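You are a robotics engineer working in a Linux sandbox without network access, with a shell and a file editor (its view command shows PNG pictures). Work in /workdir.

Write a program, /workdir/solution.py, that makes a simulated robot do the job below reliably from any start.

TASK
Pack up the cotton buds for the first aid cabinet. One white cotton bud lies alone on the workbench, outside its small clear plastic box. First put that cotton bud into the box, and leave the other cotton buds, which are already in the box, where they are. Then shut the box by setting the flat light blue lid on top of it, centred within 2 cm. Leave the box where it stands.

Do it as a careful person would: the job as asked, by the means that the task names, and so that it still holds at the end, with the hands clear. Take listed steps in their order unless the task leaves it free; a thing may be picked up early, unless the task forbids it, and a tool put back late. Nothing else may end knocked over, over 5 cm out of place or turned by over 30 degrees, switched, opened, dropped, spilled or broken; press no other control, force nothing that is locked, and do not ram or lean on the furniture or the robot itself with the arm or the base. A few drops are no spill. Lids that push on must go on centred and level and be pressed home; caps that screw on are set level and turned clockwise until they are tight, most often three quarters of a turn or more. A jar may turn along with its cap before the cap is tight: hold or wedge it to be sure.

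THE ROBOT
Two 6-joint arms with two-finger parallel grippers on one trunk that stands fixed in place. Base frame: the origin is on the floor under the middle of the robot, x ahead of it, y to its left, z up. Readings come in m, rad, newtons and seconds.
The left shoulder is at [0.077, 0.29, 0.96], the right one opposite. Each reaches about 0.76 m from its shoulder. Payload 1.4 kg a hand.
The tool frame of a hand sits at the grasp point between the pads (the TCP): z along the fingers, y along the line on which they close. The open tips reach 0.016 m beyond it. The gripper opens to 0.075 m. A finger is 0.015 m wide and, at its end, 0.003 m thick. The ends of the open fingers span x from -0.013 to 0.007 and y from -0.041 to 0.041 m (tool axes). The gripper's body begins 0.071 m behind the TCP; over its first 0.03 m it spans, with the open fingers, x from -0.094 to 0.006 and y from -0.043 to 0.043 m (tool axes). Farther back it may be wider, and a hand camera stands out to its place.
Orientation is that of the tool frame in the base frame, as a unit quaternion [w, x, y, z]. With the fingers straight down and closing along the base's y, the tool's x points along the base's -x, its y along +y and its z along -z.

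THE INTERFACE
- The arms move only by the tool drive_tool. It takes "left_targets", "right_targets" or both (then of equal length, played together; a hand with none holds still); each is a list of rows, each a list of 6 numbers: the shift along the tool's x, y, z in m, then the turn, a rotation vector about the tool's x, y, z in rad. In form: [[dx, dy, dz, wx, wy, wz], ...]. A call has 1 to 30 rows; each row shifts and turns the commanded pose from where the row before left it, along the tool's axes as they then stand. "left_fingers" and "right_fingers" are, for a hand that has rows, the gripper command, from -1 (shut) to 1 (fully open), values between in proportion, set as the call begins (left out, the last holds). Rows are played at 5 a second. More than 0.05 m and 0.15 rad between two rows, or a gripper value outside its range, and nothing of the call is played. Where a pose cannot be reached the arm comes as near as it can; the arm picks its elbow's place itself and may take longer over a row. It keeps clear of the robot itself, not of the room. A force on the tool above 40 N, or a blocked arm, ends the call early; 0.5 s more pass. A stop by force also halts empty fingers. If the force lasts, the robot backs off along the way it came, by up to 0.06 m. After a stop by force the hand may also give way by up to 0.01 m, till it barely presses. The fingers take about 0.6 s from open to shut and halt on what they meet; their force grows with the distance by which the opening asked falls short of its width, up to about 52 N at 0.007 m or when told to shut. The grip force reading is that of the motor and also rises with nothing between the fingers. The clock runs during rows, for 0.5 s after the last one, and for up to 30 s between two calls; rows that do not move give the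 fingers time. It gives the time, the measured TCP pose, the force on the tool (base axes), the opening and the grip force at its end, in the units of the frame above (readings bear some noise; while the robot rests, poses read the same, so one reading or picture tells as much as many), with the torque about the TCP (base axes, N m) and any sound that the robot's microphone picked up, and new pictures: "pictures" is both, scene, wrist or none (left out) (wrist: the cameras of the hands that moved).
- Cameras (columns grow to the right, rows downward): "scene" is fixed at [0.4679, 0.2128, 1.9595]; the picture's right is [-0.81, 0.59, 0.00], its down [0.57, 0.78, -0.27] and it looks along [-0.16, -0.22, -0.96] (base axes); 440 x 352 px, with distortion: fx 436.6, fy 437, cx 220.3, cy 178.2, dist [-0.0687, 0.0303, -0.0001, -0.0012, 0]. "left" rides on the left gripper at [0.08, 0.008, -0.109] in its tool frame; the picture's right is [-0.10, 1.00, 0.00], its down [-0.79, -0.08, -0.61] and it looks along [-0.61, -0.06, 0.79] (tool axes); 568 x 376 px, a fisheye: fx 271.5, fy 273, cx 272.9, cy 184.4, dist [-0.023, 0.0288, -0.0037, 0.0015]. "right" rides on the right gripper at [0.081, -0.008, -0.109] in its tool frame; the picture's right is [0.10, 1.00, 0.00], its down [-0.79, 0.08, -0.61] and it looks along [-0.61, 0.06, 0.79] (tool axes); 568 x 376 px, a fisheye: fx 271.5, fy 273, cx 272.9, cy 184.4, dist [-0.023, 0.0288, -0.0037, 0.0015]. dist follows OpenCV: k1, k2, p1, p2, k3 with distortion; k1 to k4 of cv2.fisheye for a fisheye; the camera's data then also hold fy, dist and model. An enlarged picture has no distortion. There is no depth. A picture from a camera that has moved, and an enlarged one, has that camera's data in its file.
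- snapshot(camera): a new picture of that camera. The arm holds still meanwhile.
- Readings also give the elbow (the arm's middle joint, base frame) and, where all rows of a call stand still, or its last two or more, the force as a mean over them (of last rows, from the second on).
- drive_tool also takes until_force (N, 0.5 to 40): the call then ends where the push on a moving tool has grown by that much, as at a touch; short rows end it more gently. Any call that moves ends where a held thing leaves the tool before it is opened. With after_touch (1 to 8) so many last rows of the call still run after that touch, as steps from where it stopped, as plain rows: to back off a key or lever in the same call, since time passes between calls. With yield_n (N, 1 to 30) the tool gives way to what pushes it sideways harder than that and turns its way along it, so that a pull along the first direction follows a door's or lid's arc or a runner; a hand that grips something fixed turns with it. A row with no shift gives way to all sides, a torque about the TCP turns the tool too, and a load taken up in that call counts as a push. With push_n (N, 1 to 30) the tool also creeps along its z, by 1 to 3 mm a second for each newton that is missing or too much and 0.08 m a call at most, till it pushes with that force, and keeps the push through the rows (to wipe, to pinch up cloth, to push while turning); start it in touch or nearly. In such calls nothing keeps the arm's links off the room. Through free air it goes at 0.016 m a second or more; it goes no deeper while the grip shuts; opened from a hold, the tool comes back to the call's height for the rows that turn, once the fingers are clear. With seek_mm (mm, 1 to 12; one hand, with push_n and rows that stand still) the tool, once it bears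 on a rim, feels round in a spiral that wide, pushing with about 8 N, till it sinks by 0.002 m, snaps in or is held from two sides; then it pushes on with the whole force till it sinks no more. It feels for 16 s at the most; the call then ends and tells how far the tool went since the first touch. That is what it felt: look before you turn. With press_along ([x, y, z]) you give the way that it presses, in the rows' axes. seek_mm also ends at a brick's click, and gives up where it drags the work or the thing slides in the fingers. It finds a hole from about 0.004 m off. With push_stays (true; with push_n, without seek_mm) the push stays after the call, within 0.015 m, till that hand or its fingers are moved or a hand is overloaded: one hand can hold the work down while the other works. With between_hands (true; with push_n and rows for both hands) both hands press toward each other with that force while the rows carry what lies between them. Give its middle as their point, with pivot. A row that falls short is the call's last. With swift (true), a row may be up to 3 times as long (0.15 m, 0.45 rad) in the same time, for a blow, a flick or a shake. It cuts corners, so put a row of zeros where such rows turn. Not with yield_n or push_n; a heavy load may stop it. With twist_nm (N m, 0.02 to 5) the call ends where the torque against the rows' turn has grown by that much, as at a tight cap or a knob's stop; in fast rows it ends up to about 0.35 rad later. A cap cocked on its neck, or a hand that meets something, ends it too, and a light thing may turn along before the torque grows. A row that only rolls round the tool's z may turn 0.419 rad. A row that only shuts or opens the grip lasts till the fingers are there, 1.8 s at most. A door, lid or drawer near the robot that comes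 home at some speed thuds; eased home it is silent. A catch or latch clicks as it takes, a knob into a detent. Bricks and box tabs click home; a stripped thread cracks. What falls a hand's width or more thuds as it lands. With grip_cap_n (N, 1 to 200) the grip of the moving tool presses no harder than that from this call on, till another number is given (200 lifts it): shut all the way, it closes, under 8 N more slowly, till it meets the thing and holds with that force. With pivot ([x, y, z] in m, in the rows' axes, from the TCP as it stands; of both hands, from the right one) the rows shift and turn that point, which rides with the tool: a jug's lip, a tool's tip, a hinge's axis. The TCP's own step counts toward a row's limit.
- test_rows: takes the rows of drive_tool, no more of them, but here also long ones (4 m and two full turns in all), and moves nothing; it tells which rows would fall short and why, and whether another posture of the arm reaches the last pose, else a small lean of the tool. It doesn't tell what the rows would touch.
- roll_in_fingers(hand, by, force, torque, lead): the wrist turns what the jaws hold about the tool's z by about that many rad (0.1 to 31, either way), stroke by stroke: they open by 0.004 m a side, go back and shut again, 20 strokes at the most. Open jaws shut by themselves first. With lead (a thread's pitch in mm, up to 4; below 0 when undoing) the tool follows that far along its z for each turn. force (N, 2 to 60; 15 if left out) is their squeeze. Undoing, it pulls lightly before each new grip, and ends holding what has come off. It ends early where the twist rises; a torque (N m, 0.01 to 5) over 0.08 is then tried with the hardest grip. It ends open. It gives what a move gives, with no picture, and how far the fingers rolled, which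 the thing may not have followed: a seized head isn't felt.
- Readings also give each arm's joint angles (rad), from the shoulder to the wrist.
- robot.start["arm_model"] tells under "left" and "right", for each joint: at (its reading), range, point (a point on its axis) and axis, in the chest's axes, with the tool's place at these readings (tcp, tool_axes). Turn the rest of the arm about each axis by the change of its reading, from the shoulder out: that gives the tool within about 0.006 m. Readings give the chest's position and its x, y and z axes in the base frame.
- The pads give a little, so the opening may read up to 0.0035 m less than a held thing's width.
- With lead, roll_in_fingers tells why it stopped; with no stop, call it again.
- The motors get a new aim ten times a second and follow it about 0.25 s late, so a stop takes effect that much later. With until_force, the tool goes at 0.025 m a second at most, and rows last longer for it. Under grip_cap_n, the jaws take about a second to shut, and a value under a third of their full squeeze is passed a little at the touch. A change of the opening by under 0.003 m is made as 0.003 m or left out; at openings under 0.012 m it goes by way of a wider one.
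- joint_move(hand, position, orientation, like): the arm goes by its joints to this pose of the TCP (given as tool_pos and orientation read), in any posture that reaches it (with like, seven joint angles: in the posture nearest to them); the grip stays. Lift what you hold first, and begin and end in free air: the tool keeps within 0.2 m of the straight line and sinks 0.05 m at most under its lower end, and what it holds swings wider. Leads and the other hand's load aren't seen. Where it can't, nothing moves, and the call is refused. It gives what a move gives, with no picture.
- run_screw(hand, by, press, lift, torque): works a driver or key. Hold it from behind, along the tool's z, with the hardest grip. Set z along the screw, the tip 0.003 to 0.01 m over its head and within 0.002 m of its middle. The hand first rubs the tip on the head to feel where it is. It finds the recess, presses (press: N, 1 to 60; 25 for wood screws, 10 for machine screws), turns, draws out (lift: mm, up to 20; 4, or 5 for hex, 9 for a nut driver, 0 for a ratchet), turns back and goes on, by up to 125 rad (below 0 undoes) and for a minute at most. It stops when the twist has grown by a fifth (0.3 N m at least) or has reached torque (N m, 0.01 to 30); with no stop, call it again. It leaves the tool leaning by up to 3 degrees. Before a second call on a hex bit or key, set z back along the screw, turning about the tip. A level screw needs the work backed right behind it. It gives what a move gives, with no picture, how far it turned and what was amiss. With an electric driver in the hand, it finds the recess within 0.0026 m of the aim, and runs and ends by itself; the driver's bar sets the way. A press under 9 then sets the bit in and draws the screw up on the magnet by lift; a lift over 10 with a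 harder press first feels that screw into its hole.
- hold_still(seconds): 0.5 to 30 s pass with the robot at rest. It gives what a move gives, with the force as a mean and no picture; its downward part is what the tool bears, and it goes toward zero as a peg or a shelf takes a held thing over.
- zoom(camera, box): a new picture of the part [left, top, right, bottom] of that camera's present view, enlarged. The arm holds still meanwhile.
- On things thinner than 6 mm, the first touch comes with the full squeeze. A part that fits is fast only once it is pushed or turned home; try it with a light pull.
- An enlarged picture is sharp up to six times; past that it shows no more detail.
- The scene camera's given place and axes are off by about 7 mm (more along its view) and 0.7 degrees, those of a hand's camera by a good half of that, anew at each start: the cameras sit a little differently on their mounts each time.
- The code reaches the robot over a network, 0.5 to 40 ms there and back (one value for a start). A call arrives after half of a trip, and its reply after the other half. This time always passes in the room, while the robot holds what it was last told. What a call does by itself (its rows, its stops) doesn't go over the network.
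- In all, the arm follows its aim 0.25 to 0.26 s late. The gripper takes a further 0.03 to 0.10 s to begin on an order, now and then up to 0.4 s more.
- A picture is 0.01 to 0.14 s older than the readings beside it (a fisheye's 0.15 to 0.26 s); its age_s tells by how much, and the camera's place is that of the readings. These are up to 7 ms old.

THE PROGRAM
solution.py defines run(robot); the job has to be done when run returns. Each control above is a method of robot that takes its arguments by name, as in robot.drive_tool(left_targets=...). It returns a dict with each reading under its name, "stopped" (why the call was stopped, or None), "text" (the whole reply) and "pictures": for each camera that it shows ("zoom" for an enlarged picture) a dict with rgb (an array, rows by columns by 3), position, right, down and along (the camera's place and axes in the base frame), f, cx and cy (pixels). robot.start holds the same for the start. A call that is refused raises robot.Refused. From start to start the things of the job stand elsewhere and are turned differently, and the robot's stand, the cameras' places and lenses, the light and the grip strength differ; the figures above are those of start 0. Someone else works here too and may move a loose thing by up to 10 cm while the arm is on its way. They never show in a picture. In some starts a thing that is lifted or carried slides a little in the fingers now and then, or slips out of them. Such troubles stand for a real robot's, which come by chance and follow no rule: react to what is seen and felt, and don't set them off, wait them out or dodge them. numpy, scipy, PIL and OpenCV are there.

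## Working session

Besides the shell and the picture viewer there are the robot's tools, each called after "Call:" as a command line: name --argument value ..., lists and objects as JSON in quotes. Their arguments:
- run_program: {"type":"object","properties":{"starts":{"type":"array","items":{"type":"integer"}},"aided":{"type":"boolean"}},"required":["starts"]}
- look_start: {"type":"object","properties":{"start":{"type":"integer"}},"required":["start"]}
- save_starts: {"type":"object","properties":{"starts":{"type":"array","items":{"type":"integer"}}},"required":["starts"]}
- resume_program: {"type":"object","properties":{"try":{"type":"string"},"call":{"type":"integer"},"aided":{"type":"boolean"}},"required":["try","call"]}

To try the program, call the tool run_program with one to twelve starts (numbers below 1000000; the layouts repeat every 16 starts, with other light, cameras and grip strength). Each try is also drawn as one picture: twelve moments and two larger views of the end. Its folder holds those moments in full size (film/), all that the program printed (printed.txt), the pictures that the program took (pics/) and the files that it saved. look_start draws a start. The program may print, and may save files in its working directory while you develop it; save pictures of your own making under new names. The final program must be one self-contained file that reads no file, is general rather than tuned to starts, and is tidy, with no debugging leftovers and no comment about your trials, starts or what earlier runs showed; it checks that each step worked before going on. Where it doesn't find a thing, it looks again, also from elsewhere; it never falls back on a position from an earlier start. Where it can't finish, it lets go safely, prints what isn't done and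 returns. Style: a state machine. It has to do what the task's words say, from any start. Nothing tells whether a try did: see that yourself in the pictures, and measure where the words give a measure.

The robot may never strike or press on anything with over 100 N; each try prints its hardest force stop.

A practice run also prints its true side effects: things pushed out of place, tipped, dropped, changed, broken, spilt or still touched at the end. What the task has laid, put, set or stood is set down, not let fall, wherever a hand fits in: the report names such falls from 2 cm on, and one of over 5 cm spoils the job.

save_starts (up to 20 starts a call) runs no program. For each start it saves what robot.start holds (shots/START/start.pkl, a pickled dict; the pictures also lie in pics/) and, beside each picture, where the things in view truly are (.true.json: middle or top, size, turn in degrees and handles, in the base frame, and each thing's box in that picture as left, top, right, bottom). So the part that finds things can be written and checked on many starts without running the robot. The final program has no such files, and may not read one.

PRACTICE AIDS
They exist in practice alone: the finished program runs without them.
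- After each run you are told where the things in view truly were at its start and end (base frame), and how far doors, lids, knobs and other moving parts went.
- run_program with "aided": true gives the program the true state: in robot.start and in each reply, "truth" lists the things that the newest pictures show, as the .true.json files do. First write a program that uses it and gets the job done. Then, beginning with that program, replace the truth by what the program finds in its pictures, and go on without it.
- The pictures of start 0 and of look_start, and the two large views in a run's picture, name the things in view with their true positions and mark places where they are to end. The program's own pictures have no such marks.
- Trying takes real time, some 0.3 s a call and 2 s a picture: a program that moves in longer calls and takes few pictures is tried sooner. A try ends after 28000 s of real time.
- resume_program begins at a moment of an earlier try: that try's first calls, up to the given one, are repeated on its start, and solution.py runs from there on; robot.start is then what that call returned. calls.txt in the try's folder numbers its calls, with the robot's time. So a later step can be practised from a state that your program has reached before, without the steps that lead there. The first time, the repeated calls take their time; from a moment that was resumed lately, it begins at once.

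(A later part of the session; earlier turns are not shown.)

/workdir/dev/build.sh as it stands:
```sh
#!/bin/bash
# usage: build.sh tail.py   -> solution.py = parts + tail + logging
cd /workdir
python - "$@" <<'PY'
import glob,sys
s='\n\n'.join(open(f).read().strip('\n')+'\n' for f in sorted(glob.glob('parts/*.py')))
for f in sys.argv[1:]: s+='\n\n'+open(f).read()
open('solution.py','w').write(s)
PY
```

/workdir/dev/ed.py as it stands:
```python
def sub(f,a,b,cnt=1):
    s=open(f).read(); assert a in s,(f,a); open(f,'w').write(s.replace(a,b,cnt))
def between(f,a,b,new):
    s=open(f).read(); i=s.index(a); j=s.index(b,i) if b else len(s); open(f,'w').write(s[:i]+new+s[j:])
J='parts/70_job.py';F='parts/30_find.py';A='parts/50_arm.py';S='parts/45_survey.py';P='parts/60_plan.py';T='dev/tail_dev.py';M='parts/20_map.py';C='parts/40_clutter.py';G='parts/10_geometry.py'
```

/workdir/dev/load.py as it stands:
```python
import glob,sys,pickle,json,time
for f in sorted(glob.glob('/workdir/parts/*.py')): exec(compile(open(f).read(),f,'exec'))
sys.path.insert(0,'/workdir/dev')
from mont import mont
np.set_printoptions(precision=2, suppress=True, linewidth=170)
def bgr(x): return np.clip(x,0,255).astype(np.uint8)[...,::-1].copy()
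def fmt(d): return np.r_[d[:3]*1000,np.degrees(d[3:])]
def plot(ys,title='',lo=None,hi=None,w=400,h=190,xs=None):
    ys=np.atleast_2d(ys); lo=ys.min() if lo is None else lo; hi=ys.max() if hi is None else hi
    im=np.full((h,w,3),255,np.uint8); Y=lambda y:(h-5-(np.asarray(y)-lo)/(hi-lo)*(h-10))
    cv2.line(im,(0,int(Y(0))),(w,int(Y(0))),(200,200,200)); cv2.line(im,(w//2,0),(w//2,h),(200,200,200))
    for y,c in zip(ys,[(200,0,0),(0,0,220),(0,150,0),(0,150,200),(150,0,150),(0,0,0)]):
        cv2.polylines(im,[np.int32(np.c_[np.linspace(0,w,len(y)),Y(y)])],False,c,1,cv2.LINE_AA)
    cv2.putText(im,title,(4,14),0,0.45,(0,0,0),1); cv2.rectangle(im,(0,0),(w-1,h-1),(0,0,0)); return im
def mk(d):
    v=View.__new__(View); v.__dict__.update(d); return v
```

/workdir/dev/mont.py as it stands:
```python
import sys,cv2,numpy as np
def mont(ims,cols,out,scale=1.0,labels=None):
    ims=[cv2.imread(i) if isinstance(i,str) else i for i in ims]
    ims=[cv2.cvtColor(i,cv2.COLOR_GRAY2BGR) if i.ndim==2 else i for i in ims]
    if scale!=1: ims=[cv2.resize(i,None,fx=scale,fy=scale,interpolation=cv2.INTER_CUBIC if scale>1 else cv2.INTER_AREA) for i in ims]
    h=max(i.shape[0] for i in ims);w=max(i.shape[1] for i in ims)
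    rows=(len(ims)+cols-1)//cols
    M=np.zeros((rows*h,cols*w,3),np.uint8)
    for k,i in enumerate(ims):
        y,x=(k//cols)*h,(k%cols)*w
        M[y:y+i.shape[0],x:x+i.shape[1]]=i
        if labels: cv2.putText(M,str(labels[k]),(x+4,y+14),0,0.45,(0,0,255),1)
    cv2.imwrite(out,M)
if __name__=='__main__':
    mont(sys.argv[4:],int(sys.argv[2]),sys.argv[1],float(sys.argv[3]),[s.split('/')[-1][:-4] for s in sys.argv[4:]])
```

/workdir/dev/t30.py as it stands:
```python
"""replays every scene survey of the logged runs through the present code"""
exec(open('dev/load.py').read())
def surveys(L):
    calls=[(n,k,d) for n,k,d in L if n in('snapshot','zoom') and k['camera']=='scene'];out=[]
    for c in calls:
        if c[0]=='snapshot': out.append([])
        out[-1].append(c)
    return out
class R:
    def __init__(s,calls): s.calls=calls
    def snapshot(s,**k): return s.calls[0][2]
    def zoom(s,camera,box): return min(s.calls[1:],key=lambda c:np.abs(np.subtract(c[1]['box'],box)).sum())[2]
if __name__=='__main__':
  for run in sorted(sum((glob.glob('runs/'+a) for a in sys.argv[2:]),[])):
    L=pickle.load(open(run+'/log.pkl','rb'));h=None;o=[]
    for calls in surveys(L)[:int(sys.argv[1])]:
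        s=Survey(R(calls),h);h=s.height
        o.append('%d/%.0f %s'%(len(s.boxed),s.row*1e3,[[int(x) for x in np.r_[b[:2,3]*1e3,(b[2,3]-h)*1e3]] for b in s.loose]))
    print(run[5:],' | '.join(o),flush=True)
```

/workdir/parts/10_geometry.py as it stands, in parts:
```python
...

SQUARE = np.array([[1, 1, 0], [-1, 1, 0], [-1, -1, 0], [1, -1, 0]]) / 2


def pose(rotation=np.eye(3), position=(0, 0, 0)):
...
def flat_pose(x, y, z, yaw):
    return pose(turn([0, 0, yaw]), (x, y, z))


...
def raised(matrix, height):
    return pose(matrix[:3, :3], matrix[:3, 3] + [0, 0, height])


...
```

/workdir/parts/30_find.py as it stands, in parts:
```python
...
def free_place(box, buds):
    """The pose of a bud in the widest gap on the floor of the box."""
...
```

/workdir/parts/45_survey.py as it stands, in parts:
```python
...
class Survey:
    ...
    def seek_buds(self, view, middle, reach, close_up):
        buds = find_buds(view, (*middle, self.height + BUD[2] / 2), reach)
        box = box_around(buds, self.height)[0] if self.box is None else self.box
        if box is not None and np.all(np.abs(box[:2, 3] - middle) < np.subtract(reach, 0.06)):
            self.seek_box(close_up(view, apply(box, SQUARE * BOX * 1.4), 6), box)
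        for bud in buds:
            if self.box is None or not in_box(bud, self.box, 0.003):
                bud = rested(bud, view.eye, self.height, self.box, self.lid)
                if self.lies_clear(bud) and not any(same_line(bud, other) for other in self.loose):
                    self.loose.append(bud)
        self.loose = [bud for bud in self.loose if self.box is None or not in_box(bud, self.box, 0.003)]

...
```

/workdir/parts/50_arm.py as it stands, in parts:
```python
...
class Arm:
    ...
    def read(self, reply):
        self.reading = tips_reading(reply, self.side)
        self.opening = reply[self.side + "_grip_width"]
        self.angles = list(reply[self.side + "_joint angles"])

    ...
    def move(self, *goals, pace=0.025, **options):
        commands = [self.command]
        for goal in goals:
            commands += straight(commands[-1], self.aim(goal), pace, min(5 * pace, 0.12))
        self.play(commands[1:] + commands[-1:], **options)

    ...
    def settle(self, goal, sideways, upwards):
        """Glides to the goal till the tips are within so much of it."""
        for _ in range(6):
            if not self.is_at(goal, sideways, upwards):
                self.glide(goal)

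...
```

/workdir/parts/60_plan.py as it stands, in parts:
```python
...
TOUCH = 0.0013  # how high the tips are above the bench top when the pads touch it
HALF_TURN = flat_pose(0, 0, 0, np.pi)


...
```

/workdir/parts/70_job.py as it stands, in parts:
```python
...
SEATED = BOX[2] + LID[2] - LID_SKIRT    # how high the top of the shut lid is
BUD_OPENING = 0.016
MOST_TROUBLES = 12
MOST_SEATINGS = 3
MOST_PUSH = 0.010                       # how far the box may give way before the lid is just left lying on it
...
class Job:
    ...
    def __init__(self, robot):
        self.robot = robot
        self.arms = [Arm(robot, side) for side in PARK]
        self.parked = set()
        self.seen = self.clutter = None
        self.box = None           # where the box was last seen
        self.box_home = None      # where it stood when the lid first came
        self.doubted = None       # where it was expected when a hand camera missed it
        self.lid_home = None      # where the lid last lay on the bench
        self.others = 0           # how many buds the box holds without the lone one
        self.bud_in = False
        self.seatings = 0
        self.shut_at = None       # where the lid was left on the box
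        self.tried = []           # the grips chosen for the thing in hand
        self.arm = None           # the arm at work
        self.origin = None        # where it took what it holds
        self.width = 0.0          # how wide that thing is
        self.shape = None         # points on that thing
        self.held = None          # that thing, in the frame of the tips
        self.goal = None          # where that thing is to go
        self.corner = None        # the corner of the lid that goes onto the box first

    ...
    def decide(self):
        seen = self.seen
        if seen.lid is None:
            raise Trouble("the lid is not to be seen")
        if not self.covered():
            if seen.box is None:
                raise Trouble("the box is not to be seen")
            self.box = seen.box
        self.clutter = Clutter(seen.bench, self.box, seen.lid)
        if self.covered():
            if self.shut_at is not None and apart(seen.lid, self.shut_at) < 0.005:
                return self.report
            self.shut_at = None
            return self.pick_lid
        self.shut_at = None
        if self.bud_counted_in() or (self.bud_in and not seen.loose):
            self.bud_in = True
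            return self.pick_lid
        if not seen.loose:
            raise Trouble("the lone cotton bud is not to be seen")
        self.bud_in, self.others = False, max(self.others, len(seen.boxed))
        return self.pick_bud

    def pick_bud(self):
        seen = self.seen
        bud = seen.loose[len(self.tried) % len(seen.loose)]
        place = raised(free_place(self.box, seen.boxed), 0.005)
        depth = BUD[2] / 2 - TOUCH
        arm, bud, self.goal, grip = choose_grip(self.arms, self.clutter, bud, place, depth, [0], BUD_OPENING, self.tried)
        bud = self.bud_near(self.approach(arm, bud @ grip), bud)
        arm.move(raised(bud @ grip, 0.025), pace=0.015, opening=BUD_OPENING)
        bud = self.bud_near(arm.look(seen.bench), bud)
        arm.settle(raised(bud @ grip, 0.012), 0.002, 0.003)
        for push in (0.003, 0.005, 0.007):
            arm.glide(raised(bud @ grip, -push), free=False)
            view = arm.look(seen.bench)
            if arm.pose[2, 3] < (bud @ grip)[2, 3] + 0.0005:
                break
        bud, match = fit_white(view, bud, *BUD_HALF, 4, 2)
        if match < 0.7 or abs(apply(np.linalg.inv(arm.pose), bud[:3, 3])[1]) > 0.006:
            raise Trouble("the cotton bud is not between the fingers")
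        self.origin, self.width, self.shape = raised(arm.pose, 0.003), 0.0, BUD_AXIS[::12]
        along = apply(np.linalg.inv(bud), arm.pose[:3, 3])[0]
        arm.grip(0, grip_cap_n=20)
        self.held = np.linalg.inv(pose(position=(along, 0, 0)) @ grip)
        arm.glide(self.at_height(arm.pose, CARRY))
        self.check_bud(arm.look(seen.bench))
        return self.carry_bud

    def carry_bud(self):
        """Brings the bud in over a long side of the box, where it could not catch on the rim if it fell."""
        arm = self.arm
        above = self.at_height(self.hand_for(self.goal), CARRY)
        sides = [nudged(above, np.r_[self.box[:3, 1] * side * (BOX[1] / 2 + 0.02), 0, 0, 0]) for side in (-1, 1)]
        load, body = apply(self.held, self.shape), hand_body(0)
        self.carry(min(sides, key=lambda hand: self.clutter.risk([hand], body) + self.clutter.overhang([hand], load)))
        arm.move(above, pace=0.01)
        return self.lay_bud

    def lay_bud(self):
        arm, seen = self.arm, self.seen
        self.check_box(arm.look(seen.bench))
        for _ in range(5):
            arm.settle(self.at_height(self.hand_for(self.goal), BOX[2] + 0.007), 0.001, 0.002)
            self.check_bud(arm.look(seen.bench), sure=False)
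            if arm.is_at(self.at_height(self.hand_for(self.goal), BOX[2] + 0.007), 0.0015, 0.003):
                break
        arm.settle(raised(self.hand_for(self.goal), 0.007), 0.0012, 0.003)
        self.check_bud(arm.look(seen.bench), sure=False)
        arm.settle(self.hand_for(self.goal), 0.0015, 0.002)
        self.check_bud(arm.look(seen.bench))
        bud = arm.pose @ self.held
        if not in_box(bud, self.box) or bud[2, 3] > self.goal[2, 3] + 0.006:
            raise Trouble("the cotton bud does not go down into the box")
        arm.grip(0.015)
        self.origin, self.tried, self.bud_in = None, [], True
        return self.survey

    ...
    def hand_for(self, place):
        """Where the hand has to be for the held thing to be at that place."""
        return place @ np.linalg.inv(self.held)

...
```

```bash
cd /workdir; python - <<'EOF'
exec(open('dev/ed.py').read())
sub(F,'''    for bud in buds:
        others = [np.linalg.inv(bud) @ other for other in buds]''','''    for bud in buds + [bud @ HALF_TURN for bud in buds]:
        others = [np.linalg.inv(bud) @ other for other in buds]''')
sub(P,"HALF_TURN = flat_pose(0, 0, 0, np.pi)\n","")
sub(G,"SQUARE = np.array([[1, 1, 0], [-1, 1, 0], [-1, -1, 0], [1, -1, 0]]) / 2\n","SQUARE = np.array([[1, 1, 0], [-1, 1, 0], [-1, -1, 0], [1, -1, 0]]) / 2\nHALF_TURN = np.diag([-1.0, -1.0, 1.0, 1.0])\n")
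sub(J,"place = raised(free_place(self.box, seen.boxed), 0.005)","place = raised(free_place(self.box, seen.boxed), BUD_RELEASE)")
sub(J,"BUD_OPENING = 0.016\n","BUD_OPENING = 0.016\nBUD_RELEASE = 0.007                     # how far above the floor the opening fingers just clear the other buds\n")
sub(J,"arm.settle(raised(self.hand_for(self.goal), 0.007), 0.0012, 0.003)","arm.settle(raised(self.hand_for(self.goal), 0.006), 0.0012, 0.003)")
sub(J,"arm.settle(self.hand_for(self.goal), 0.0015, 0.002)","arm.settle(self.hand_for(self.goal), 0.0015, 0.0015)")
sub(J,"bud[2, 3] > self.goal[2, 3] + 0.006","bud[2, 3] > self.goal[2, 3] + 0.005")
sub(J,"        self.bud_in = False\n        self.seatings","        self.brought = False      # whether the lone bud has been over the box\n        self.bud_in = False\n        self.seatings")
sub(J,"(self.bud_in and not seen.loose):","(self.brought and not seen.loose):")
sub(J,"        arm.move(above, pace=0.01)\n","        self.brought = True\n        arm.move(above, pace=0.01)\n")
EOF
python dev/t30.py 3 '017_*'; grep -h "REL bud" runs/017_*/out.txt runs/016_*/out.txt | awk '{print}' | grep -E "true \[ *-?[0-9]+\. +-?[0-9]+\. +([0-9]|1[0-2])\.\]" | cut -c1-100
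```

```text
017_start0 7/42 [[406, 93, 2]] | 7/42 [[369, -77, 2]] | 7/48 []
017_start12 7/42 [[425, 146, 2]] | 7/42 [[392, -48, 2]] | 8/42 []
017_start13 7/42 [[413, 102, 2]] | 8/42 [] | 8/42 []
017_start14 7/42 [[379, 112, 2]] | 8/42 [] | 8/42 []
017_start15 7/42 [[409, 86, 2]] | 7/42 [[387, -8, 2]] | 8/47 []
017_start7 7/42 [[380, 90, 2]] | 6/47 [] | 0/0 []
[92 98s]   REL bud me [-4.27  0.28  7.17] true [-4.  1.  8.] bias [-0.27 -0.72 -0.83] tilt 1 box [0.
[83 89s]   REL bud me [-2.68 -0.06 10.76] true [-3.  1. 11.] bias [ 0.32 -1.06 -0.24] tilt 0 box [0.
[54 55s]   REL bud me [-4.41  0.37  8.59] true [-4.  2.  9.] bias [-0.41 -1.63 -0.41] tilt 1 box [0.
[47 46s]   REL bud me [-4.02 -0.36 11.12] true [-4.  0. 11.] bias [-0.02 -0.36  0.12] tilt 0 box [0.
[85 97s]   REL bud me [-3.28  1.23  7.91] true [-3.  0.  8.] bias [-0.28  1.23 -0.09] tilt 0 box [0.
[52 52s]   REL bud me [-4.13  0.32  7.41] true [-4.  0.  7.] bias [-0.13  0.32  0.41] tilt 1 box [0.
[79 82s]   REL bud me [-3.28  1.94  9.18] true [-3.  1.  8.] bias [-0.28  0.94  1.18] tilt 2 box [0.
[46 44s]   REL bud me [-1.25  2.48 10.24] true [-1.  1.  9.] bias [-0.25  1.48  1.24] tilt 0 box [0.
[47 46s]   REL bud me [-3.01 -0.35 10.76] true [-3. -1. 10.] bias [-0.01  0.65  0.76] tilt 0 box [0.
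[49 46s]   REL bud me [-3.7  -1.46  9.66] true [-3. -1. 10.] bias [-0.7  -0.46 -0.34] tilt 0 box [0.
[52 50s]   REL bud me [-3.43 -1.16  9.36] true [-3. -2.  9.] bias [-0.43  0.84  0.36] tilt 1 box [0.
```

```bash
cd /workdir; dev/build.sh dev/tail_dev.py; cp -r parts /tmp/parts_018
```

```text
(no output)
```

Call:
run_program --starts '[1008,1009,1010,1011,1012,1013,1014,1015]' --aided true

```text
start 1008: the program ran to its end; ended at 122 s after 116 calls; force stops 0; side effects: none; picture: runs/018_start1008/film.png
truly, at the start (base frame, m): cotton bud middle [0.42, 0.1, 0.782], turned -60.0 degrees; cotton bud box middle [0.43, -0.12, 0.791], turned -90.0 degrees; cotton bud box lid middle [0.469, -0.006, 0.784], turned 0.0 degrees; cotton bud middle [0.409, -0.12, 0.784], turned -90.0 degrees; cotton bud middle [0.415, -0.122, 0.784], turned -90.0 degrees; cotton bud middle [0.421, -0.118, 0.784], turned -90.0 degrees; cotton bud middle [0.433, -0.121, 0.784], turned -90.0 degrees; cotton bud middle [0.439, -0.118, 0.784], turned -90.0 degrees; cotton bud middle [0.445, -0.122, 0.784], turned -90.0 degrees; cotton bud middle [0.451, -0.119, 0.784], turned -90.0 degrees; bandage roll middle [0.54, -0.135, 0.805]; bandage roll middle [0.53, -0.06, 0.805]; spare shelf middle [0.43, 0.63, 0.789], turned -89.0 degrees; wax tin middle [0.52, 0.3, 0.797], turned -90.0 degrees; lid middle [0.65, -0.08, 0.87], turned -90.0 degrees; pill bottle middle [0.65, -0.08, 0.828], turned -90.0 degrees
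truly, at the end (base frame, m): cotton bud middle [0.427, -0.121, 0.784], turned -91.0 degrees; cotton bud box middle [0.431, -0.122, 0.791], turned -90.0 degrees; cotton bud box lid middle [0.432, -0.122, 0.8], turned -90.0 degrees; spare shelf middle [0.43, 0.63, 0.789], turned -89.0 degrees; wax tin middle [0.52, 0.3, 0.797], turned -90.0 degrees; wax applicator middle [0.49, 0.17, 0.807], turned -90.0 degrees; cotton bud middle [0.41, -0.121, 0.784], turned -90.0 degrees; cotton bud middle [0.416, -0.123, 0.784], turned -90.0 degrees; hinge middle [0.652, 0.526, 0.783], turned -80.0 degrees
Done: the cotton bud is in the box and the lid is on.

start 1009: the program ran to its end; ended at 242 s after 209 calls; force stops 0; side effects: none; picture: runs/018_start1009/film.png
truly, at the start (base frame, m): cotton bud middle [0.37, 0.1, 0.782], turned -60.0 degrees; cotton bud box middle [0.38, -0.12, 0.791], turned -90.0 degrees; cotton bud box lid middle [0.493, 0.019, 0.784], turned 0.0 degrees; cotton bud middle [0.359, -0.12, 0.784], turned -90.0 degrees; cotton bud middle [0.365, -0.122, 0.784], turned -90.0 degrees; cotton bud middle [0.371, -0.118, 0.784], turned -90.0 degrees; wax applicator middle [0.44, 0.17, 0.807], turned -90.0 degrees; cotton bud middle [0.383, -0.121, 0.784], turned -90.0 degrees; cotton bud middle [0.389, -0.118, 0.784], turned -90.0 degrees; cotton bud middle [0.395, -0.122, 0.784], turned -90.0 degrees; cotton bud middle [0.401, -0.119, 0.784], turned -90.0 degrees; bandage roll middle [0.49, -0.135, 0.805]; bandage roll middle [0.48, -0.06, 0.805]; wax tin middle [0.47, 0.3, 0.797], turned -90.0 degrees; box of gauze pads middle [0.6, 0.11, 0.832], turned -96.0 degrees; lid middle [0.6, -0.08, 0.87], turned -90.0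 degrees
truly, at the end (base frame, m): cotton bud middle [0.371, -0.12, 0.784], turned -92.0 degrees; cotton bud box middle [0.374, -0.12, 0.791], turned -90.0 degrees; cotton bud box lid middle [0.374, -0.12, 0.8], turned -90.0 degrees; spare shelf middle [0.38, 0.63, 0.789], turned -89.0 degrees; wax tin middle [0.47, 0.3, 0.797], turned -90.0 degrees; hinge middle [0.602, 0.526, 0.783], turned -80.0 degrees; wax applicator middle [0.44, 0.17, 0.807], turned -90.0 degrees; screw tin middle [0.62, 0.39, 0.79], turned -98.0 degrees; hinge middle [0.6, 0.616, 0.783], turned -90.0 degrees; cotton bud middle [0.36, -0.121, 0.784], turned -90.0 degrees; cotton bud middle [0.353, -0.12, 0.784], turned -91.0 degrees; cotton bud middle [0.366, -0.118, 0.784], turned -91.0 degrees; cotton bud middle [0.378, -0.12, 0.784], turned -91.0 degrees; cotton bud middle [0.384, -0.118, 0.784], turned -91.0 degrees; cotton bud middle [0.396, -0.119, 0.784], turned -91.0 degrees
Trouble: the cotton bud is not in the fingers as it should be
Trouble: the left hand cannot tell where it is
Done: the cotton bud is in the box and the lid is on.

start 1010: the program ran to its end; ended at 125 s after 117 calls; force stops 0; side effects: none; picture: runs/018_start1010/film.png
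truly, at the start (base frame, m): cotton bud middle [0.42, 0.1, 0.782], turned -60.0 degrees; cotton bud box middle [0.43, -0.12, 0.791], turned -90.0 degrees; cotton bud box lid middle [0.566, 0.04, 0.784], turned 0.0 degrees; cotton bud middle [0.409, -0.12, 0.784], turned -90.0 degrees; cotton bud middle [0.415, -0.122, 0.784], turned -90.0 degrees; cotton bud middle [0.421, -0.118, 0.784], turned -90.0 degrees; cotton bud middle [0.433, -0.121, 0.784], turned -90.0 degrees; cotton bud middle [0.439, -0.118, 0.784], turned -90.0 degrees; cotton bud middle [0.445, -0.122, 0.784], turned -90.0 degrees; cotton bud middle [0.451, -0.119, 0.784], turned -90.0 degrees; wax applicator middle [0.49, 0.17, 0.807], turned -90.0 degrees; bandage roll middle [0.54, -0.135, 0.805]; bandage roll middle [0.53, -0.06, 0.805]; wax tin middle [0.52, 0.3, 0.797], turned -90.0 degrees; lid middle [0.65, -0.08, 0.87], turned -90.0 degrees; box of gauze pads middle [0.65, 0.11, 0.832], turned -96.0 degrees
truly, at the end (base frame, m): cotton bud middle [0.428, -0.122, 0.784], turned -91.0 degrees; cotton bud box middle [0.433, -0.123, 0.791], turned -90.0 degrees; cotton bud box lid middle [0.433, -0.123, 0.8], turned -90.0 degrees; spare shelf middle [0.43, 0.63, 0.789], turned -89.0 degrees; wax tin middle [0.52, 0.3, 0.797], turned -90.0 degrees; wax applicator middle [0.49, 0.17, 0.807], turned -90.0 degrees; cotton bud middle [0.412, -0.123, 0.784], turned -91.0 degrees; cotton bud middle [0.416, -0.124, 0.784], turned -91.0 degrees; cotton bud middle [0.422, -0.121, 0.784], turned -91.0 degrees; cotton bud middle [0.436, -0.123, 0.784], turned -90.0 degrees; cotton bud middle [0.448, -0.125, 0.784], turned -90.0 degrees; cotton bud middle [0.442, -0.121, 0.784], turned -90.0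 degrees; cotton bud middle [0.454, -0.122, 0.784], turned -90.0 degrees; hinge middle [0.652, 0.526, 0.783], turned -80.0 degrees
Done: the cotton bud is in the box and the lid is on.

start 1011: the program ran to its end; ended at 623 s after 512 calls; force stops 0; side effects: none; picture: runs/018_start1011/film.png
truly, at the start (base frame, m): cotton bud middle [0.42, 0.15, 0.782], turned -60.0 degrees; cotton bud box middle [0.43, -0.07, 0.791], turned -90.0 degrees; cotton bud box lid middle [0.513, 0.067, 0.784], turned 0.0 degrees; cotton bud middle [0.409, -0.07, 0.784], turned -90.0 degrees; cotton bud middle [0.415, -0.071, 0.784], turned -90.0 degrees; cotton bud middle [0.421, -0.068, 0.784], turned -90.0 degrees; cotton bud middle [0.433, -0.07, 0.784], turned -90.0 degrees; cotton bud middle [0.439, -0.068, 0.784], turned -90.0 degrees; cotton bud middle [0.445, -0.072, 0.784], turned -90.0 degrees; cotton bud middle [0.451, -0.069, 0.784], turned -90.0 degrees; wax applicator middle [0.49, 0.22, 0.807], turned -90.0 degrees; bandage roll middle [0.54, -0.085, 0.805]; bandage roll middle [0.53, -0.01, 0.805]; wax tin middle [0.52, 0.35, 0.797], turned -90.0 degrees; box of gauze pads middle [0.65, 0.16, 0.832], turned -96.0 degrees; lid middle [0.65, -0.03, 0.87], turned -90.0 degrees
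truly, at the end (base frame, m): cotton bud middle [0.41, -0.064, 0.784], turned -89.0 degrees; cotton bud box middle [0.411, -0.068, 0.791], turned -89.0 degrees; cotton bud box lid middle [0.412, -0.066, 0.806], turned 91.0 degrees; wax applicator middle [0.49, 0.22, 0.807], turned -90.0 degrees; cotton bud middle [0.391, -0.069, 0.784], turned -89.0 degrees; cotton bud middle [0.403, -0.066, 0.784], turned -89.0 degrees; cotton bud middle [0.397, -0.07, 0.784], turned -89.0 degrees; bandage roll middle [0.53, -0.01, 0.805]; cotton bud middle [0.421, -0.066, 0.784], turned -89.0 degrees; cotton bud middle [0.415, -0.069, 0.784], turned -89.0 degrees; cotton bud middle [0.433, -0.067, 0.784], turned -89.0 degrees; cotton bud middle [0.427, -0.07, 0.784], turned -89.0 degrees; wax tin middle [0.52, 0.35, 0.797], turned -90.0 degrees; box of gauze pads middle [0.65, 0.16, 0.832], turned -96.0 degrees; bandage roll middle [0.54, -0.085, 0.805]; box of gauze pads middle [0.67, 0.27, 0.832], turned -82.0 degrees
Trouble: the cotton bud is no longer where it was
Trouble: the lid does not go down over the box
Trouble: the lid does not sit right on the box
Not quite done: the lid lies on the box, but its skirt is not down all round.

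start 1012: the program ran to its end; ended at 126 s after 115 calls; force stops 0; side effects: none; picture: runs/018_start1012/film.png
truly, at the start (base frame, m): cotton bud middle [0.42, 0.15, 0.782], turned -60.0 degrees; cotton bud box middle [0.43, -0.07, 0.791], turned -90.0 degrees; cotton bud box lid middle [0.515, 0.057, 0.784], turned 0.0 degrees; cotton bud middle [0.409, -0.07, 0.784], turned -90.0 degrees; cotton bud middle [0.415, -0.072, 0.784], turned -90.0 degrees; cotton bud middle [0.421, -0.068, 0.784], turned -90.0 degrees; cotton bud middle [0.433, -0.071, 0.784], turned -90.0 degrees; cotton bud middle [0.439, -0.068, 0.784], turned -90.0 degrees; cotton bud middle [0.445, -0.072, 0.784], turned -90.0 degrees; cotton bud middle [0.451, -0.069, 0.784], turned -90.0 degrees; wax applicator middle [0.49, 0.22, 0.807], turned -90.0 degrees; bandage roll middle [0.54, -0.085, 0.805]; bandage roll middle [0.53, -0.01, 0.805]; wax tin middle [0.52, 0.35, 0.797], turned -90.0 degrees; lid middle [0.65, -0.03, 0.87], turned -90.0 degrees; pill bottle middle [0.65, -0.03, 0.828], turned -90.0 degrees
truly, at the end (base frame, m): cotton bud middle [0.425, -0.072, 0.784], turned -90.0 degrees; cotton bud box middle [0.429, -0.072, 0.791], turned -90.0 degrees; cotton bud box lid middle [0.428, -0.071, 0.8], turned -90.0 degrees; spare shelf middle [0.43, 0.68, 0.789], turned -89.0 degrees; wax tin middle [0.52, 0.35, 0.797], turned -90.0 degrees; wax applicator middle [0.49, 0.22, 0.807], turned -90.0 degrees; brass screw middle [0.651, 0.414, 0.786], turned 176.0 degrees
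Done: the cotton bud is in the box and the lid is on.

start 1013: the program ran to its end; ended at 138 s after 122 calls; force stops 0; side effects: none; picture: runs/018_start1013/film.png
truly, at the start (base frame, m): cotton bud middle [0.42, 0.15, 0.782], turned -60.0 degrees; cotton bud box middle [0.43, -0.07, 0.791], turned -90.0 degrees; cotton bud box lid middle [0.455, 0.05, 0.784], turned 0.0 degrees; cotton bud middle [0.409, -0.07, 0.784], turned -90.0 degrees; cotton bud middle [0.415, -0.072, 0.784], turned -90.0 degrees; cotton bud middle [0.421, -0.068, 0.784], turned -90.0 degrees; cotton bud middle [0.433, -0.071, 0.784], turned -90.0 degrees; cotton bud middle [0.439, -0.068, 0.784], turned -90.0 degrees; cotton bud middle [0.445, -0.072, 0.784], turned -90.0 degrees; cotton bud middle [0.451, -0.069, 0.784], turned -90.0 degrees; wax applicator middle [0.49, 0.22, 0.807], turned -90.0 degrees; bandage roll middle [0.54, -0.085, 0.805]; bandage roll middle [0.53, -0.01, 0.805]; wax tin middle [0.52, 0.35, 0.797], turned -90.0 degrees; lid middle [0.65, -0.03, 0.87], turned -90.0 degrees; box of gauze pads middle [0.65, 0.16, 0.832], turned -96.0 degrees
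truly, at the end (base frame, m): cotton bud middle [0.432, -0.072, 0.784], turned -91.0 degrees; cotton bud box middle [0.433, -0.073, 0.791], turned -90.0 degrees; cotton bud box lid middle [0.434, -0.074, 0.8], turned -90.0 degrees; spare shelf middle [0.43, 0.68, 0.789], turned -89.0 degrees; wax tin middle [0.52, 0.35, 0.797], turned -90.0 degrees; wax applicator middle [0.49, 0.22, 0.807], turned -90.0 degrees
Done: the cotton bud is in the box and the lid is on.

start 1014: the program ran to its end; ended at 118 s after 111 calls; force stops 0; side effects: none; picture: runs/018_start1014/film.png
truly, at the start (base frame, m): cotton bud middle [0.42, 0.1, 0.782], turned -60.0 degrees; cotton bud box middle [0.43, -0.12, 0.791], turned -90.0 degrees; cotton bud box lid middle [0.537, 0.06, 0.784], turned 0.0 degrees; cotton bud middle [0.409, -0.12, 0.784], turned -90.0 degrees; cotton bud middle [0.415, -0.122, 0.784], turned -90.0 degrees; cotton bud middle [0.421, -0.118, 0.784], turned -90.0 degrees; cotton bud middle [0.433, -0.121, 0.784], turned -90.0 degrees; cotton bud middle [0.439, -0.118, 0.784], turned -90.0 degrees; cotton bud middle [0.445, -0.122, 0.784], turned -90.0 degrees; cotton bud middle [0.451, -0.119, 0.784], turned -90.0 degrees; bandage roll middle [0.54, -0.135, 0.805]; spare shelf middle [0.43, 0.63, 0.789], turned -89.0 degrees; bandage roll middle [0.53, -0.06, 0.805]; wax tin middle [0.52, 0.3, 0.797], turned -90.0 degrees; lid middle [0.65, -0.08, 0.87], turned -90.0 degrees; pill bottle middle [0.65, -0.08, 0.828], turned -90.0 degrees
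truly, at the end (base frame, m): cotton bud middle [0.43, -0.119, 0.784], turned -90.0 degrees; cotton bud box middle [0.432, -0.121, 0.791], turned -90.0 degrees; cotton bud box lid middle [0.433, -0.121, 0.8], turned -90.0 degrees; spare shelf middle [0.43, 0.63, 0.789], turned -89.0 degrees; wax tin middle [0.52, 0.3, 0.797], turned -90.0 degrees; wax applicator middle [0.49, 0.17, 0.807], turned -90.0 degrees; cotton bud middle [0.411, -0.121, 0.784], turned -90.0 degrees; cotton bud middle [0.417, -0.122, 0.784], turned -90.0 degrees; hinge middle [0.652, 0.526, 0.783], turned -80.0 degrees
Done: the cotton bud is in the box and the lid is on.

start 1015: the program ran to its end; ended at 158 s after 150 calls; force stops 0; side effects: none; picture: runs/018_start1015/film.png
truly, at the start (base frame, m): cotton bud middle [0.37, 0.1, 0.782], turned -60.0 degrees; cotton bud box middle [0.38, -0.12, 0.791], turned -90.0 degrees; cotton bud box lid middle [0.453, -0.001, 0.784], turned 0.0 degrees; cotton bud middle [0.359, -0.12, 0.784], turned -90.0 degrees; cotton bud middle [0.365, -0.122, 0.784], turned -90.0 degrees; cotton bud middle [0.371, -0.118, 0.784], turned -90.0 degrees; cotton bud middle [0.383, -0.121, 0.784], turned -90.0 degrees; cotton bud middle [0.389, -0.118, 0.784], turned -90.0 degrees; cotton bud middle [0.395, -0.122, 0.784], turned -90.0 degrees; cotton bud middle [0.401, -0.119, 0.784], turned -90.0 degrees; wax applicator middle [0.44, 0.17, 0.807], turned -90.0 degrees; bandage roll middle [0.49, -0.135, 0.805]; bandage roll middle [0.48, -0.06, 0.805]; lid middle [0.6, -0.08, 0.87], turned -90.0 degrees; wax tin middle [0.47, 0.3, 0.797], turned -90.0 degrees; box of gauze pads middle [0.6, 0.11, 0.832], turned -96.0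 degrees
truly, at the end (base frame, m): cotton bud middle [0.371, -0.121, 0.784], turned -91.0 degrees; cotton bud box middle [0.376, -0.122, 0.791], turned -90.0 degrees; cotton bud box lid middle [0.376, -0.122, 0.8], turned -90.0 degrees; spare shelf middle [0.38, 0.63, 0.789], turned -89.0 degrees; wax tin middle [0.47, 0.3, 0.797], turned -90.0 degrees; wax applicator middle [0.44, 0.17, 0.807], turned -90.0 degrees; hinge middle [0.602, 0.526, 0.783], turned -80.0 degrees; brass screw middle [0.601, 0.364, 0.786], turned 176.0 degrees; screw tin middle [0.62, 0.39, 0.79], turned -98.0 degrees; hinge middle [0.6, 0.616, 0.783], turned -90.0 degrees; cotton bud middle [0.355, -0.122, 0.784], turned -90.0 degrees; cotton bud middle [0.361, -0.123, 0.784], turned -90.0 degrees; cotton bud middle [0.366, -0.119, 0.784], turned -90.0 degrees; cotton bud middle [0.379, -0.122, 0.784], turned -90.0 degrees; cotton bud middle [0.391, -0.124, 0.784], turned -90.0 degrees; cotton bud middle [0.385, -0.12, 0.784], turned -90.0 degrees
Trouble: the cotton bud is no longer where it was
Done: the cotton bud is in the box and the lid is on.
```

```bash
cd /workdir; python dev/sum.py 018 | grep -v "^     rim" | cut -c1-240; python dev/sv.py 018_start1011 0 600 '  h |TROUBLE|  grip' | cut -c1-230
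```

```text
018_start1008 116 122s S pb lb S pl c h sh r S end | look>=0.66 lidmin 0.80 box []
     draws ['[-3. 2. 28.]', '[-1. 2. 29.]', '[ 1. 0. 20.]']
018_start1012 115 126s S pb lb S pl c h sh r S end | look>=0.56 lidmin 0.73 box []
     draws ['[ 1. 1. 29.]', '[-1. 1. 21.]']
018_start1013 122 138s S LA pb lb S LA pl c h sh r S end | look>=0.60 lidmin 0.67 box []
     draws ['[-1. 0. 30.]', '[ 1. -1. 20.]']
018_start1010 117 125s S pb lb S pl c h sh r S end | look>=0.60 lidmin 0.80 box []
     draws ['[ 0. 0. 31.]', '[ 0. 0. 21.]']
018_start1014 111 118s S pb lb S pl c h sh r S end | look>=0.61 lidmin 0.63 box []
     draws ['[ 0. 0. 29.]', '[ 1. 0. 20.]']
018_start1015 150 158s S pb REC S pb lb S pl c h sh r S end | look>=0.70 lidmin 0.77 box []
     [24 21s] TROUBLE the cotton bud is no longer where it was
     draws ['[ 0. 0. 28.]', '[ 0. 0. 20.]']
018_start1009 209 242s S pb lb REC S pb lb S pl c h REC S pl c h sh r S end | look>=0.16 lidmin 0.00 box []
     [55 54s] TROUBLE the cotton bud is not in the fingers as it should be
     [136 152s] TROUBLE the left hand cannot tell where it is
     draws ['[ 0. 0. 30.]', '[ 0. 0. 20.]']
018_start1011 512 621s S LA S LA pb REC S LA pb lb S LA pl c h sh REC S LA pl c h sh r REC S LA pl REC S LA pl c h sh r S LA pl REC S LA pl c h sh r S LA end | look>=0.62 lidmin 0.00 box []
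     [52 53s] TROUBLE the cotton bud is no longer where it was
     [186 213s] TROUBLE the lid does not go down over the box
     [272 322s] TROUBLE the lid does not sit right on the box
     draws ['[ 0. 5. 34.]', '[ 0. 2. 26.]']
TRUE  bud [420, 150, 782] y-60 t0;  box [430, -70, 791] y-90 t0;  lid [513, 67, 784] y0 t0
TRUE  bud [420, 150, 782] y-60 t0;  box [430, -70, 791] y-90 t0;  lid [513, 67, 784] y0 t0
[37 40s] h 0.8 lid [529.6 58.4 807.4 0.0 -0.0 0.4] box [441.0 -67.8 810.1 0. 0. 90.4] row 40.4 boxed [20.1, 14.3, 8.5, -3.0, -8.8, -14.6, -20.3] loose [[429.6, 143.9 , 812.4, 0. , 0. , -59.4])] 
[37 40s] grip left yaw -59 -> -90 lean 20 slide 0 cpu 0.3 
[52 53s] TROUBLE the cotton bud is no longer where it was 
TRUE  bud [427, 77, 782] y-68 t0;  box [430, -70, 791] y-90 t0;  lid [513, 67, 784] y0 t0
[76 76s] h 0.8 lid [521.5 61.4 812.9 1.7 -2.8 2.3] box [441.0 -68.0 810.1 0. 0. 90.4] row 40.4 boxed [20.1, 14.3, 8.5, -3.0, -8.8, -14.5, -20.3] loose [[436.9, 73.9, 812.4, 0. , 0. , -67.4])] 
[76 76s] grip left yaw -67 -> -90 lean 25 slide 0 cpu 0.3 
TRUE  box [430, -69, 791] y-90 t0;  lid [513, 67, 784] y0 t0
[132 144s] h 0.8 lid [530.9 58.7 807.9 0.0 -0.2 0.5] box [440.7 -66.6 810.1 0. 0. 90.6 ] row 40.4 boxed [20.1, 14.3, 8.5, -8.8, -14.5, -20.3, 1.5, -3.2] loose [] 
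[132 144s] grip left yaw 1 -> -89 lean 35 slide -32 cpu 0.3 
[186 213s] TROUBLE the lid does not go down over the box 
TRUE  box [426, -70, 791] y-87 t0;  lid [514, 63, 784] y-1 t0
[222 258s] h 0.8 lid [531.9 54.6 808.0 -0.0 -0.3 -0.0] box [435.9 -68.3 810.1 0. 0. -86.4] row 40.5 boxed [-19.2, -13.4, -7.6, 9.8, 15.5, 21.3, -0.6, 4.2] loose [] 
[222 258s] grip left yaw -0 -> -86 lean 35 slide -32 cpu 0.2 
[272 322s] TROUBLE the lid does not sit right on the box 
TRUE  box [419, -71, 791] y-87 t0;  lid [418, -70, 800] y-87 t0
[293 344s] h 0.8 lid [436.8 -79.3 824.0 -0.1 0.0 93.3] box None row 0.0 boxed [] loose [] 
[293 344s] grip left yaw -87 -> -0 lean 25 slide -32 cpu 0.4 
TRUE  box [414, -68, 791] y-87 t0;  lid [516, 60, 784] y-2 t0
[339 404s] h 0.8 lid [526.2 53.5 811.6 1.1 -3.5 0.1] box [424.7 -65.7 810.1 0. 0. -86.4] row 40.8 boxed [-18.9, -13.0, -7.2, 10.3, 16.0, 21.9, -0.1, 4.7] loose [] 
[339 404s] grip left yaw 0 -> -86 lean 25 slide -32 cpu 0.3 
TRUE  box [412, -68, 791] y-87 t0;  lid [414, -73, 805] y-87 t7
[401 478s] h 0.8 lid [432.9 -82.2 829.0 7.8 1.7 93.3 ] box None row 0.0 boxed [] loose [] 
[401 478s] grip right yaw 93 -> -2 lean 30 slide -32 cpu 0.3 
TRUE  box [411, -68, 791] y-89 t0;  lid [518, 57, 784] y179 t0
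[451 547s] h 0.8 lid [526.6 51.7 813.1 1.5 -3.1 1.2] box [424.1 -65.8 810.1 0. 0. 91.3] row 40.9 boxed [-14.6, -8.8, -20.5, 8.8, 14.6, 20.5, 1.6, -3.2] loose [] 
[451 547s] grip left yaw 1 -> -89 lean 25 slide -32 cpu 0.3 
TRUE  box [411, -68, 791] y-89 t0;  lid [412, -66, 806] y91 t7
[512 621s] h 0.8 lid [423.8 -71.8 835.9 2.9 0.9 95.7] box None row 0.0 boxed [] loose [] 
```

```bash
cd /workdir; python dev/sv.py 018_start1009 0 110 '  h |TROUBLE|  grip|white|look |== ' | cut -c1-200
```

```text
[0 0s] == survey 
TRUE  bud [370, 100, 782] y-60 t0;  box [380, -120, 791] y-90 t0;  lid [493, 19, 784] y0 t0
[15 6s] h 0.7 lid [500.8 26.8 787.1 0. 0. -0.3] box [386.7 -111.4 779.9 0. 0. 89.7] row 42.1 boxed [21.1, 15.0, 9.0, -2.9, -9.1, -15.1, -21.1] loose [[377.6, 109.0, 782.2, 0. , 0. , -60.2])] 
[15 6s] == decide 
[15 6s] == pick_bud 
[15 6s] grip left yaw -60 -> -90 lean 25 slide 0 cpu 0.3 
[21 15s] look 0.8 off [10.0 7.6 3. -2.0 -1.8 0.4] d [10.0 7.6 3. -2.0 -1.8 0.4] z 85.1 w 0.0 
[27 20s] look 0.7 off [5.8 6.7 3.6 -2.0 -1.7 0.4] d [-4.2 -0.9 0.6 -0.0 0.1 0.0] z 73.6 w 0.0 
[27 20s] white 0.90 2535 [2.11 0.13 -0.45] 
[30 23s] look 0.7 off [5.6 7.3 3.7 -2.0 -1.4 0.3] d [-0.1 0.6 0.1 0.0 0.3 -0.0] z 28.2 w 0.0 
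[30 23s] white 0.95 2535 [-0.93 -0.09 0.45] 
[34 28s] look 0.6 off [5.5 6.8 4.3 -2. -1.3 0.3] d [-0.1 -0.5 0.5 0.0 0.0 -0.0] z 1.5 w 0.0 
[34 28s] white 0.93 960 [-1.16 0.76 1.12] 
[38 34s] look 0.7 off [5.8 6.5 3.6 -2.0 -1.6 0.4] d [0.3 -0.3 -0.6 -0.0 -0.2 0.1] z 39.6 w 0.0 
[38 34s] white 0.97 960 [-0.96 -0.46 0.86] 
[38 34s] == carry_bud 
[40 39s] == lay_bud 
[42 40s] look 0.7 off [1.9 5.0 0.0 -1.6 -0.7 0.3] d [-3.9 -1.4 -3.6 0.4 0.8 -0.1] z 39.2 w 0.0 
[48 47s] look 0.7 off [2.9 5.6 0.0 -1.5 -0.7 0.3] d [1.0 0.5 0.0 0.1 0.0 0.0] z 29.7 w 0.0 
[48 47s] white 0.80 960 [-0.21 -1.62 -1.58] 
[52 51s] look 0.7 off [2.6 5.5 -0.0 -1.5 -0.9 0.3] d [-0.2 -0.0 -0.0 0.0 -0.2 0.0] z 16.0 w 0.0 
[52 51s] white 0.74 960 [0.04 -0.09 -1.4 ] 
[55 54s] look 0.7 off [2.0 5.2 0.0 -1.5 -0.8 0.2] d [-0.6 -0.2 0.0 0.0 0.1 -0.0] z 9.1 w 0.0 
[55 54s] white 0.56 960 [0.31 0.32 -0.16] 
[55 54s] TROUBLE the cotton bud is not in the fingers as it should be 
[55 54s] == recover 
[59 60s] look 0.7 off [4.6 5.2 3.9 -2.0 -1.6 0.2] d [2.5 0.0 3.9 -0.5 -0.8 -0.0] z 39.4 w 0.0 
[62 66s] == survey 
TRUE  bud [369, 102, 782] y-60 t0;  box [380, -118, 791] y-90 t0;  lid [493, 19, 784] y0 t0
[76 72s] h 0.7 lid [500.8 26.7 786.7 0. 0. -0.3] box [386.3 -109.3 779.9 0. 0. 89.1] row 42.1 boxed [21.1, 15.0, 9.0, -2.9, -9.0, -15.1, -21.1] loose [[377.0, 111.1, 782.2, 0. , 0. , -59.7])] 
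[76 72s] == decide 
[76 72s] == pick_bud 
[76 72s] grip left yaw -60 -> -91 lean 25 slide 0 cpu 0.3 
[79 81s] look 0.7 off [5.3 6.7 3.5 -2.0 -1.6 0.4] d [0.6 1.5 -0.3 -0.0 0.0 0.2] z 82.5 w 0.0 
[79 81s] white 0.91 2535 [1.16 0.1 -0.34] 
[82 84s] look 0.7 off [5.2 6.6 3.8 -2.0 -1.4 0.3] d [-0.1 -0.1 0.3 0.0 0.1 -0.0] z 28.4 w 0.0 
[82 84s] white 0.85 2535 [-0.48 -0.09 -0.2 ] 
[86 89s] look 0.7 off [5.2 6.4 4.3 -1.9 -1.4 0.2] d [-0. -0.2 0.5 0.1 0.0 -0.1 ] z 1.5 w 0.0 
[86 89s] white 0.93 960 [-0.69 0.43 0.84] 
[90 95s] look 0.7 off [5.0 5.8 4.0 -2.0 -1.6 0.2] d [-0.1 -0.5 -0.3 -0.1 -0.1 -0.0] z 40.5 w 0.0 
[90 95s] white 0.96 960 [-0.62 -0.47 0.84] 
[90 95s] == carry_bud 
[92 100s] == lay_bud 
[94 101s] look 0.7 off [1.8 4.7 0.1 -1.6 -0.7 0.2] d [-3.1 -1.0 -3.9 0.3 0.9 0.0] z 38.9 w 0.0 
[98 106s] look 0.7 off [2.3 5.2 0.1 -1.6 -0.7 0.2] d [0.4 0.4 0. 0.0 0.0 -0.0] z 28.2 w 0.0 
[98 106s] white 0.79 960 [0.23 -1.29 -0.99] 
[101 108s] look 0.7 off [2.8 5.7 0.0 -1.4 -0.8 0.4] d [0.4 0.5 -0.1 0.1 -0.1 0.1] z 17.5 w 0.0 
[101 108s] white 0.77 960 [0.4 0.57 -0.1 ] 
[104 111s] look 0.7 off [2.6 5.8 0.0 -1.5 -0.9 0.3] d [-0.1 0.1 0.0 -0.0 -0.1 -0.1] z 9.9 w 0.0 
[104 111s] white 0.80 960 [0.65 0.25 -0.48] 
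[105 114s] == survey 
TRUE  box [380, -118, 791] y-90 t0;  lid [493, 19, 784] y0 t0
```

```bash
cd /workdir; head -40 runs/018_start1011/out.txt | cut -c1-190; cat > /tmp/v.py <<'EOF'
exec(open('dev/load.py').read())
ims=[];lab=[]
L=pickle.load(open('runs/018_start1011/log.pkl','rb'));n=-1
for name,k,d in L:
    if name!='note': n+=1
    if name in('zoom','snapshot') and n<24 and len(ims)<6:
        print(n,name,k)
        im=bgr(list(d['pictures'].values())[0]['rgb']);ims.append(cv2.resize(im,(560,int(560*im.shape[0]/im.shape[1]))));lab.append('%d'%(n))
mont(ims,3,'v1.png',labels=lab)
EOF
python /tmp/v.py
```

```text
[0 0s] == survey
[5 6s] == look_around
[14 17s]   lid [515.44  52.89 817.37   0.    -0.    -1.67] d [-17.56  11.89  17.37   0.    -0.    -1.67] [1.   0.33 0.47 0.  ]
[14 17s] == survey
[23 20s]   rim [ 0.    0.12 -0.  ] [441.03 -67.86  90.47]
[23 20s] == look_around
[26 27s]   look 0.74 off [14.79 -3.68 16.39 -1.34  1.74  0.22] d [14.79 -3.68 16.39 -1.34  1.74  0.22] z 159.5 w 0.0751
[27 27s]   rim [0. 0. 0.] [441.41 -66.58  90.37]
[30 32s]   look 0.71 off [17.28 -5.43 16.   -1.16  1.83  0.52] d [ 2.49 -1.75 -0.39  0.18  0.09  0.31] z 138.2 w 0.0751
[31 32s]   rim [ 0.88  1.45 -0.69] [440.19 -65.9   89.7 ]
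[36 40s]   look 0.79 off [15.98  4.31 11.76  2.44  3.9  -0.2 ] d [15.98  4.31 11.76  2.44  3.9  -0.2 ] z 150.8 w 0.0751
[37 40s]   lid [529.61  58.44 807.46   0.    -0.     0.47] d [ 19.61 -12.56 -17.1    0.    -0.     0.47] [1. 1. 1. 1.]
[37 40s]   lid [529.67  58.41 807.4    0.01  -0.03   0.48] d [ 0.06 -0.03 -0.06  0.01 -0.03  0.02] [1. 1. 1. 1.]
[37 40s]   h 0.8101674598131865 lid [529.67  58.41 807.4    0.01  -0.03   0.48] box [441.03 -67.86 810.17   0.     0.    90.47] row 40.4 boxed [20.1, 14.3, 8.5, -3.0, -8.8, -14.6, -20.3] loo
[37 40s] == decide
[37 40s] == pick_bud
[37 40s]   grip left yaw -59 -> -90 lean 20 slide 0 cpu 0.3
[37 40s]   way [0. 0. 0. 0. 0. 0.]
[41 46s]   tips False 
[43 46s]   look 0.80 off [14.79 -0.4  13.67  2.17  3.57 -0.19] d [-1.19 -4.72  1.91 -0.27 -0.33  0.01] z 87.7 w 0.0751
[47 49s]   tips True [-3.98  2.71 -1.24 -0.   -0.    0.  ]
[49 50s]   look 0.80 off [11.07 -3.34 16.85  2.19  3.59 -0.15] d [-3.72 -2.93  3.17  0.02  0.02  0.04] z 80.1 w 0.0751
[49 50s]   white 0.92 2535 [ 1.26  0.02 -0.2 ]
[52 53s]   look 0.77 off [11.52  0.47 18.87  2.25  3.62  0.03] d [0.45 3.81 2.02 0.06 0.03 0.18] z 31.0 w 0.0159
[52 53s]   white 0.21 2535 [14.12  1.86  5.92]
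[52 53s] TROUBLE the cotton bud is no longer where it was
[52 53s] == recover
[52 53s] == survey
[53 55s]   way [0. 0. 0. 0. 0. 0.]
[62 59s]   rim [ 0.    0.11 -0.  ] [441.05 -68.02  90.49]
[62 59s] == look_around
[65 65s]   look 0.72 off [16.8  -8.08 17.58 -0.73  2.11  0.78] d [-0.48 -2.65  1.58  0.43  0.27  0.25] z 140.3 w 0.0751
[66 65s]   rim [0.41 1.43 0.69] [440.19 -67.31  91.07]
[69 68s]   look 0.67 off [17.72 -6.24 15.37 -1.01  1.73  0.68] d [ 0.92  1.84 -2.22 -0.28 -0.37 -0.09] z 132.7 w 0.0751
[70 68s]   rim [ 0.  0. -0.] [441.56 -66.53  90.32]
[75 76s]   look 0.78 off [14.94 -0.04 13.66  2.62  3.83 -0.11] d [ 3.42 -0.51 -5.21  0.37  0.21 -0.14] z 135.1 w 0.0751
[76 76s]   lid [509.36  71.51 824.14   0.    -0.     0.46] d [ 1.36 -0.49 -0.43  0.   -0.    0.46] [0.9  0.77 0.73 0.97]
[76 76s]   lid [521.53  61.44 812.9    1.71  -2.85   2.35] d [ 12.18 -10.07 -11.24   1.72  -2.85   1.89] [0.97 0.8  0.63 1.  ]
[76 76s]   h 0.8101674598131865 lid [521.53  61.44 812.9    1.71  -2.85   2.35] box [441.05 -68.02 810.17   0.     0.    90.49] row 40.4 boxed [20.1, 14.3, 8.5, -3.0, -8.8, -14.5, -20.3] loo
[76 76s] == decide
5 snapshot {'camera': 'scene'}
8 snapshot {'camera': 'right'}
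13 snapshot {'camera': 'left'}
14 zoom {'camera': 'left', 'box': [205, 126, 297, 198]}
17 snapshot {'camera': 'scene'}
18 zoom {'camera': 'scene', 'box': [132, 170, 223, 267]}
```

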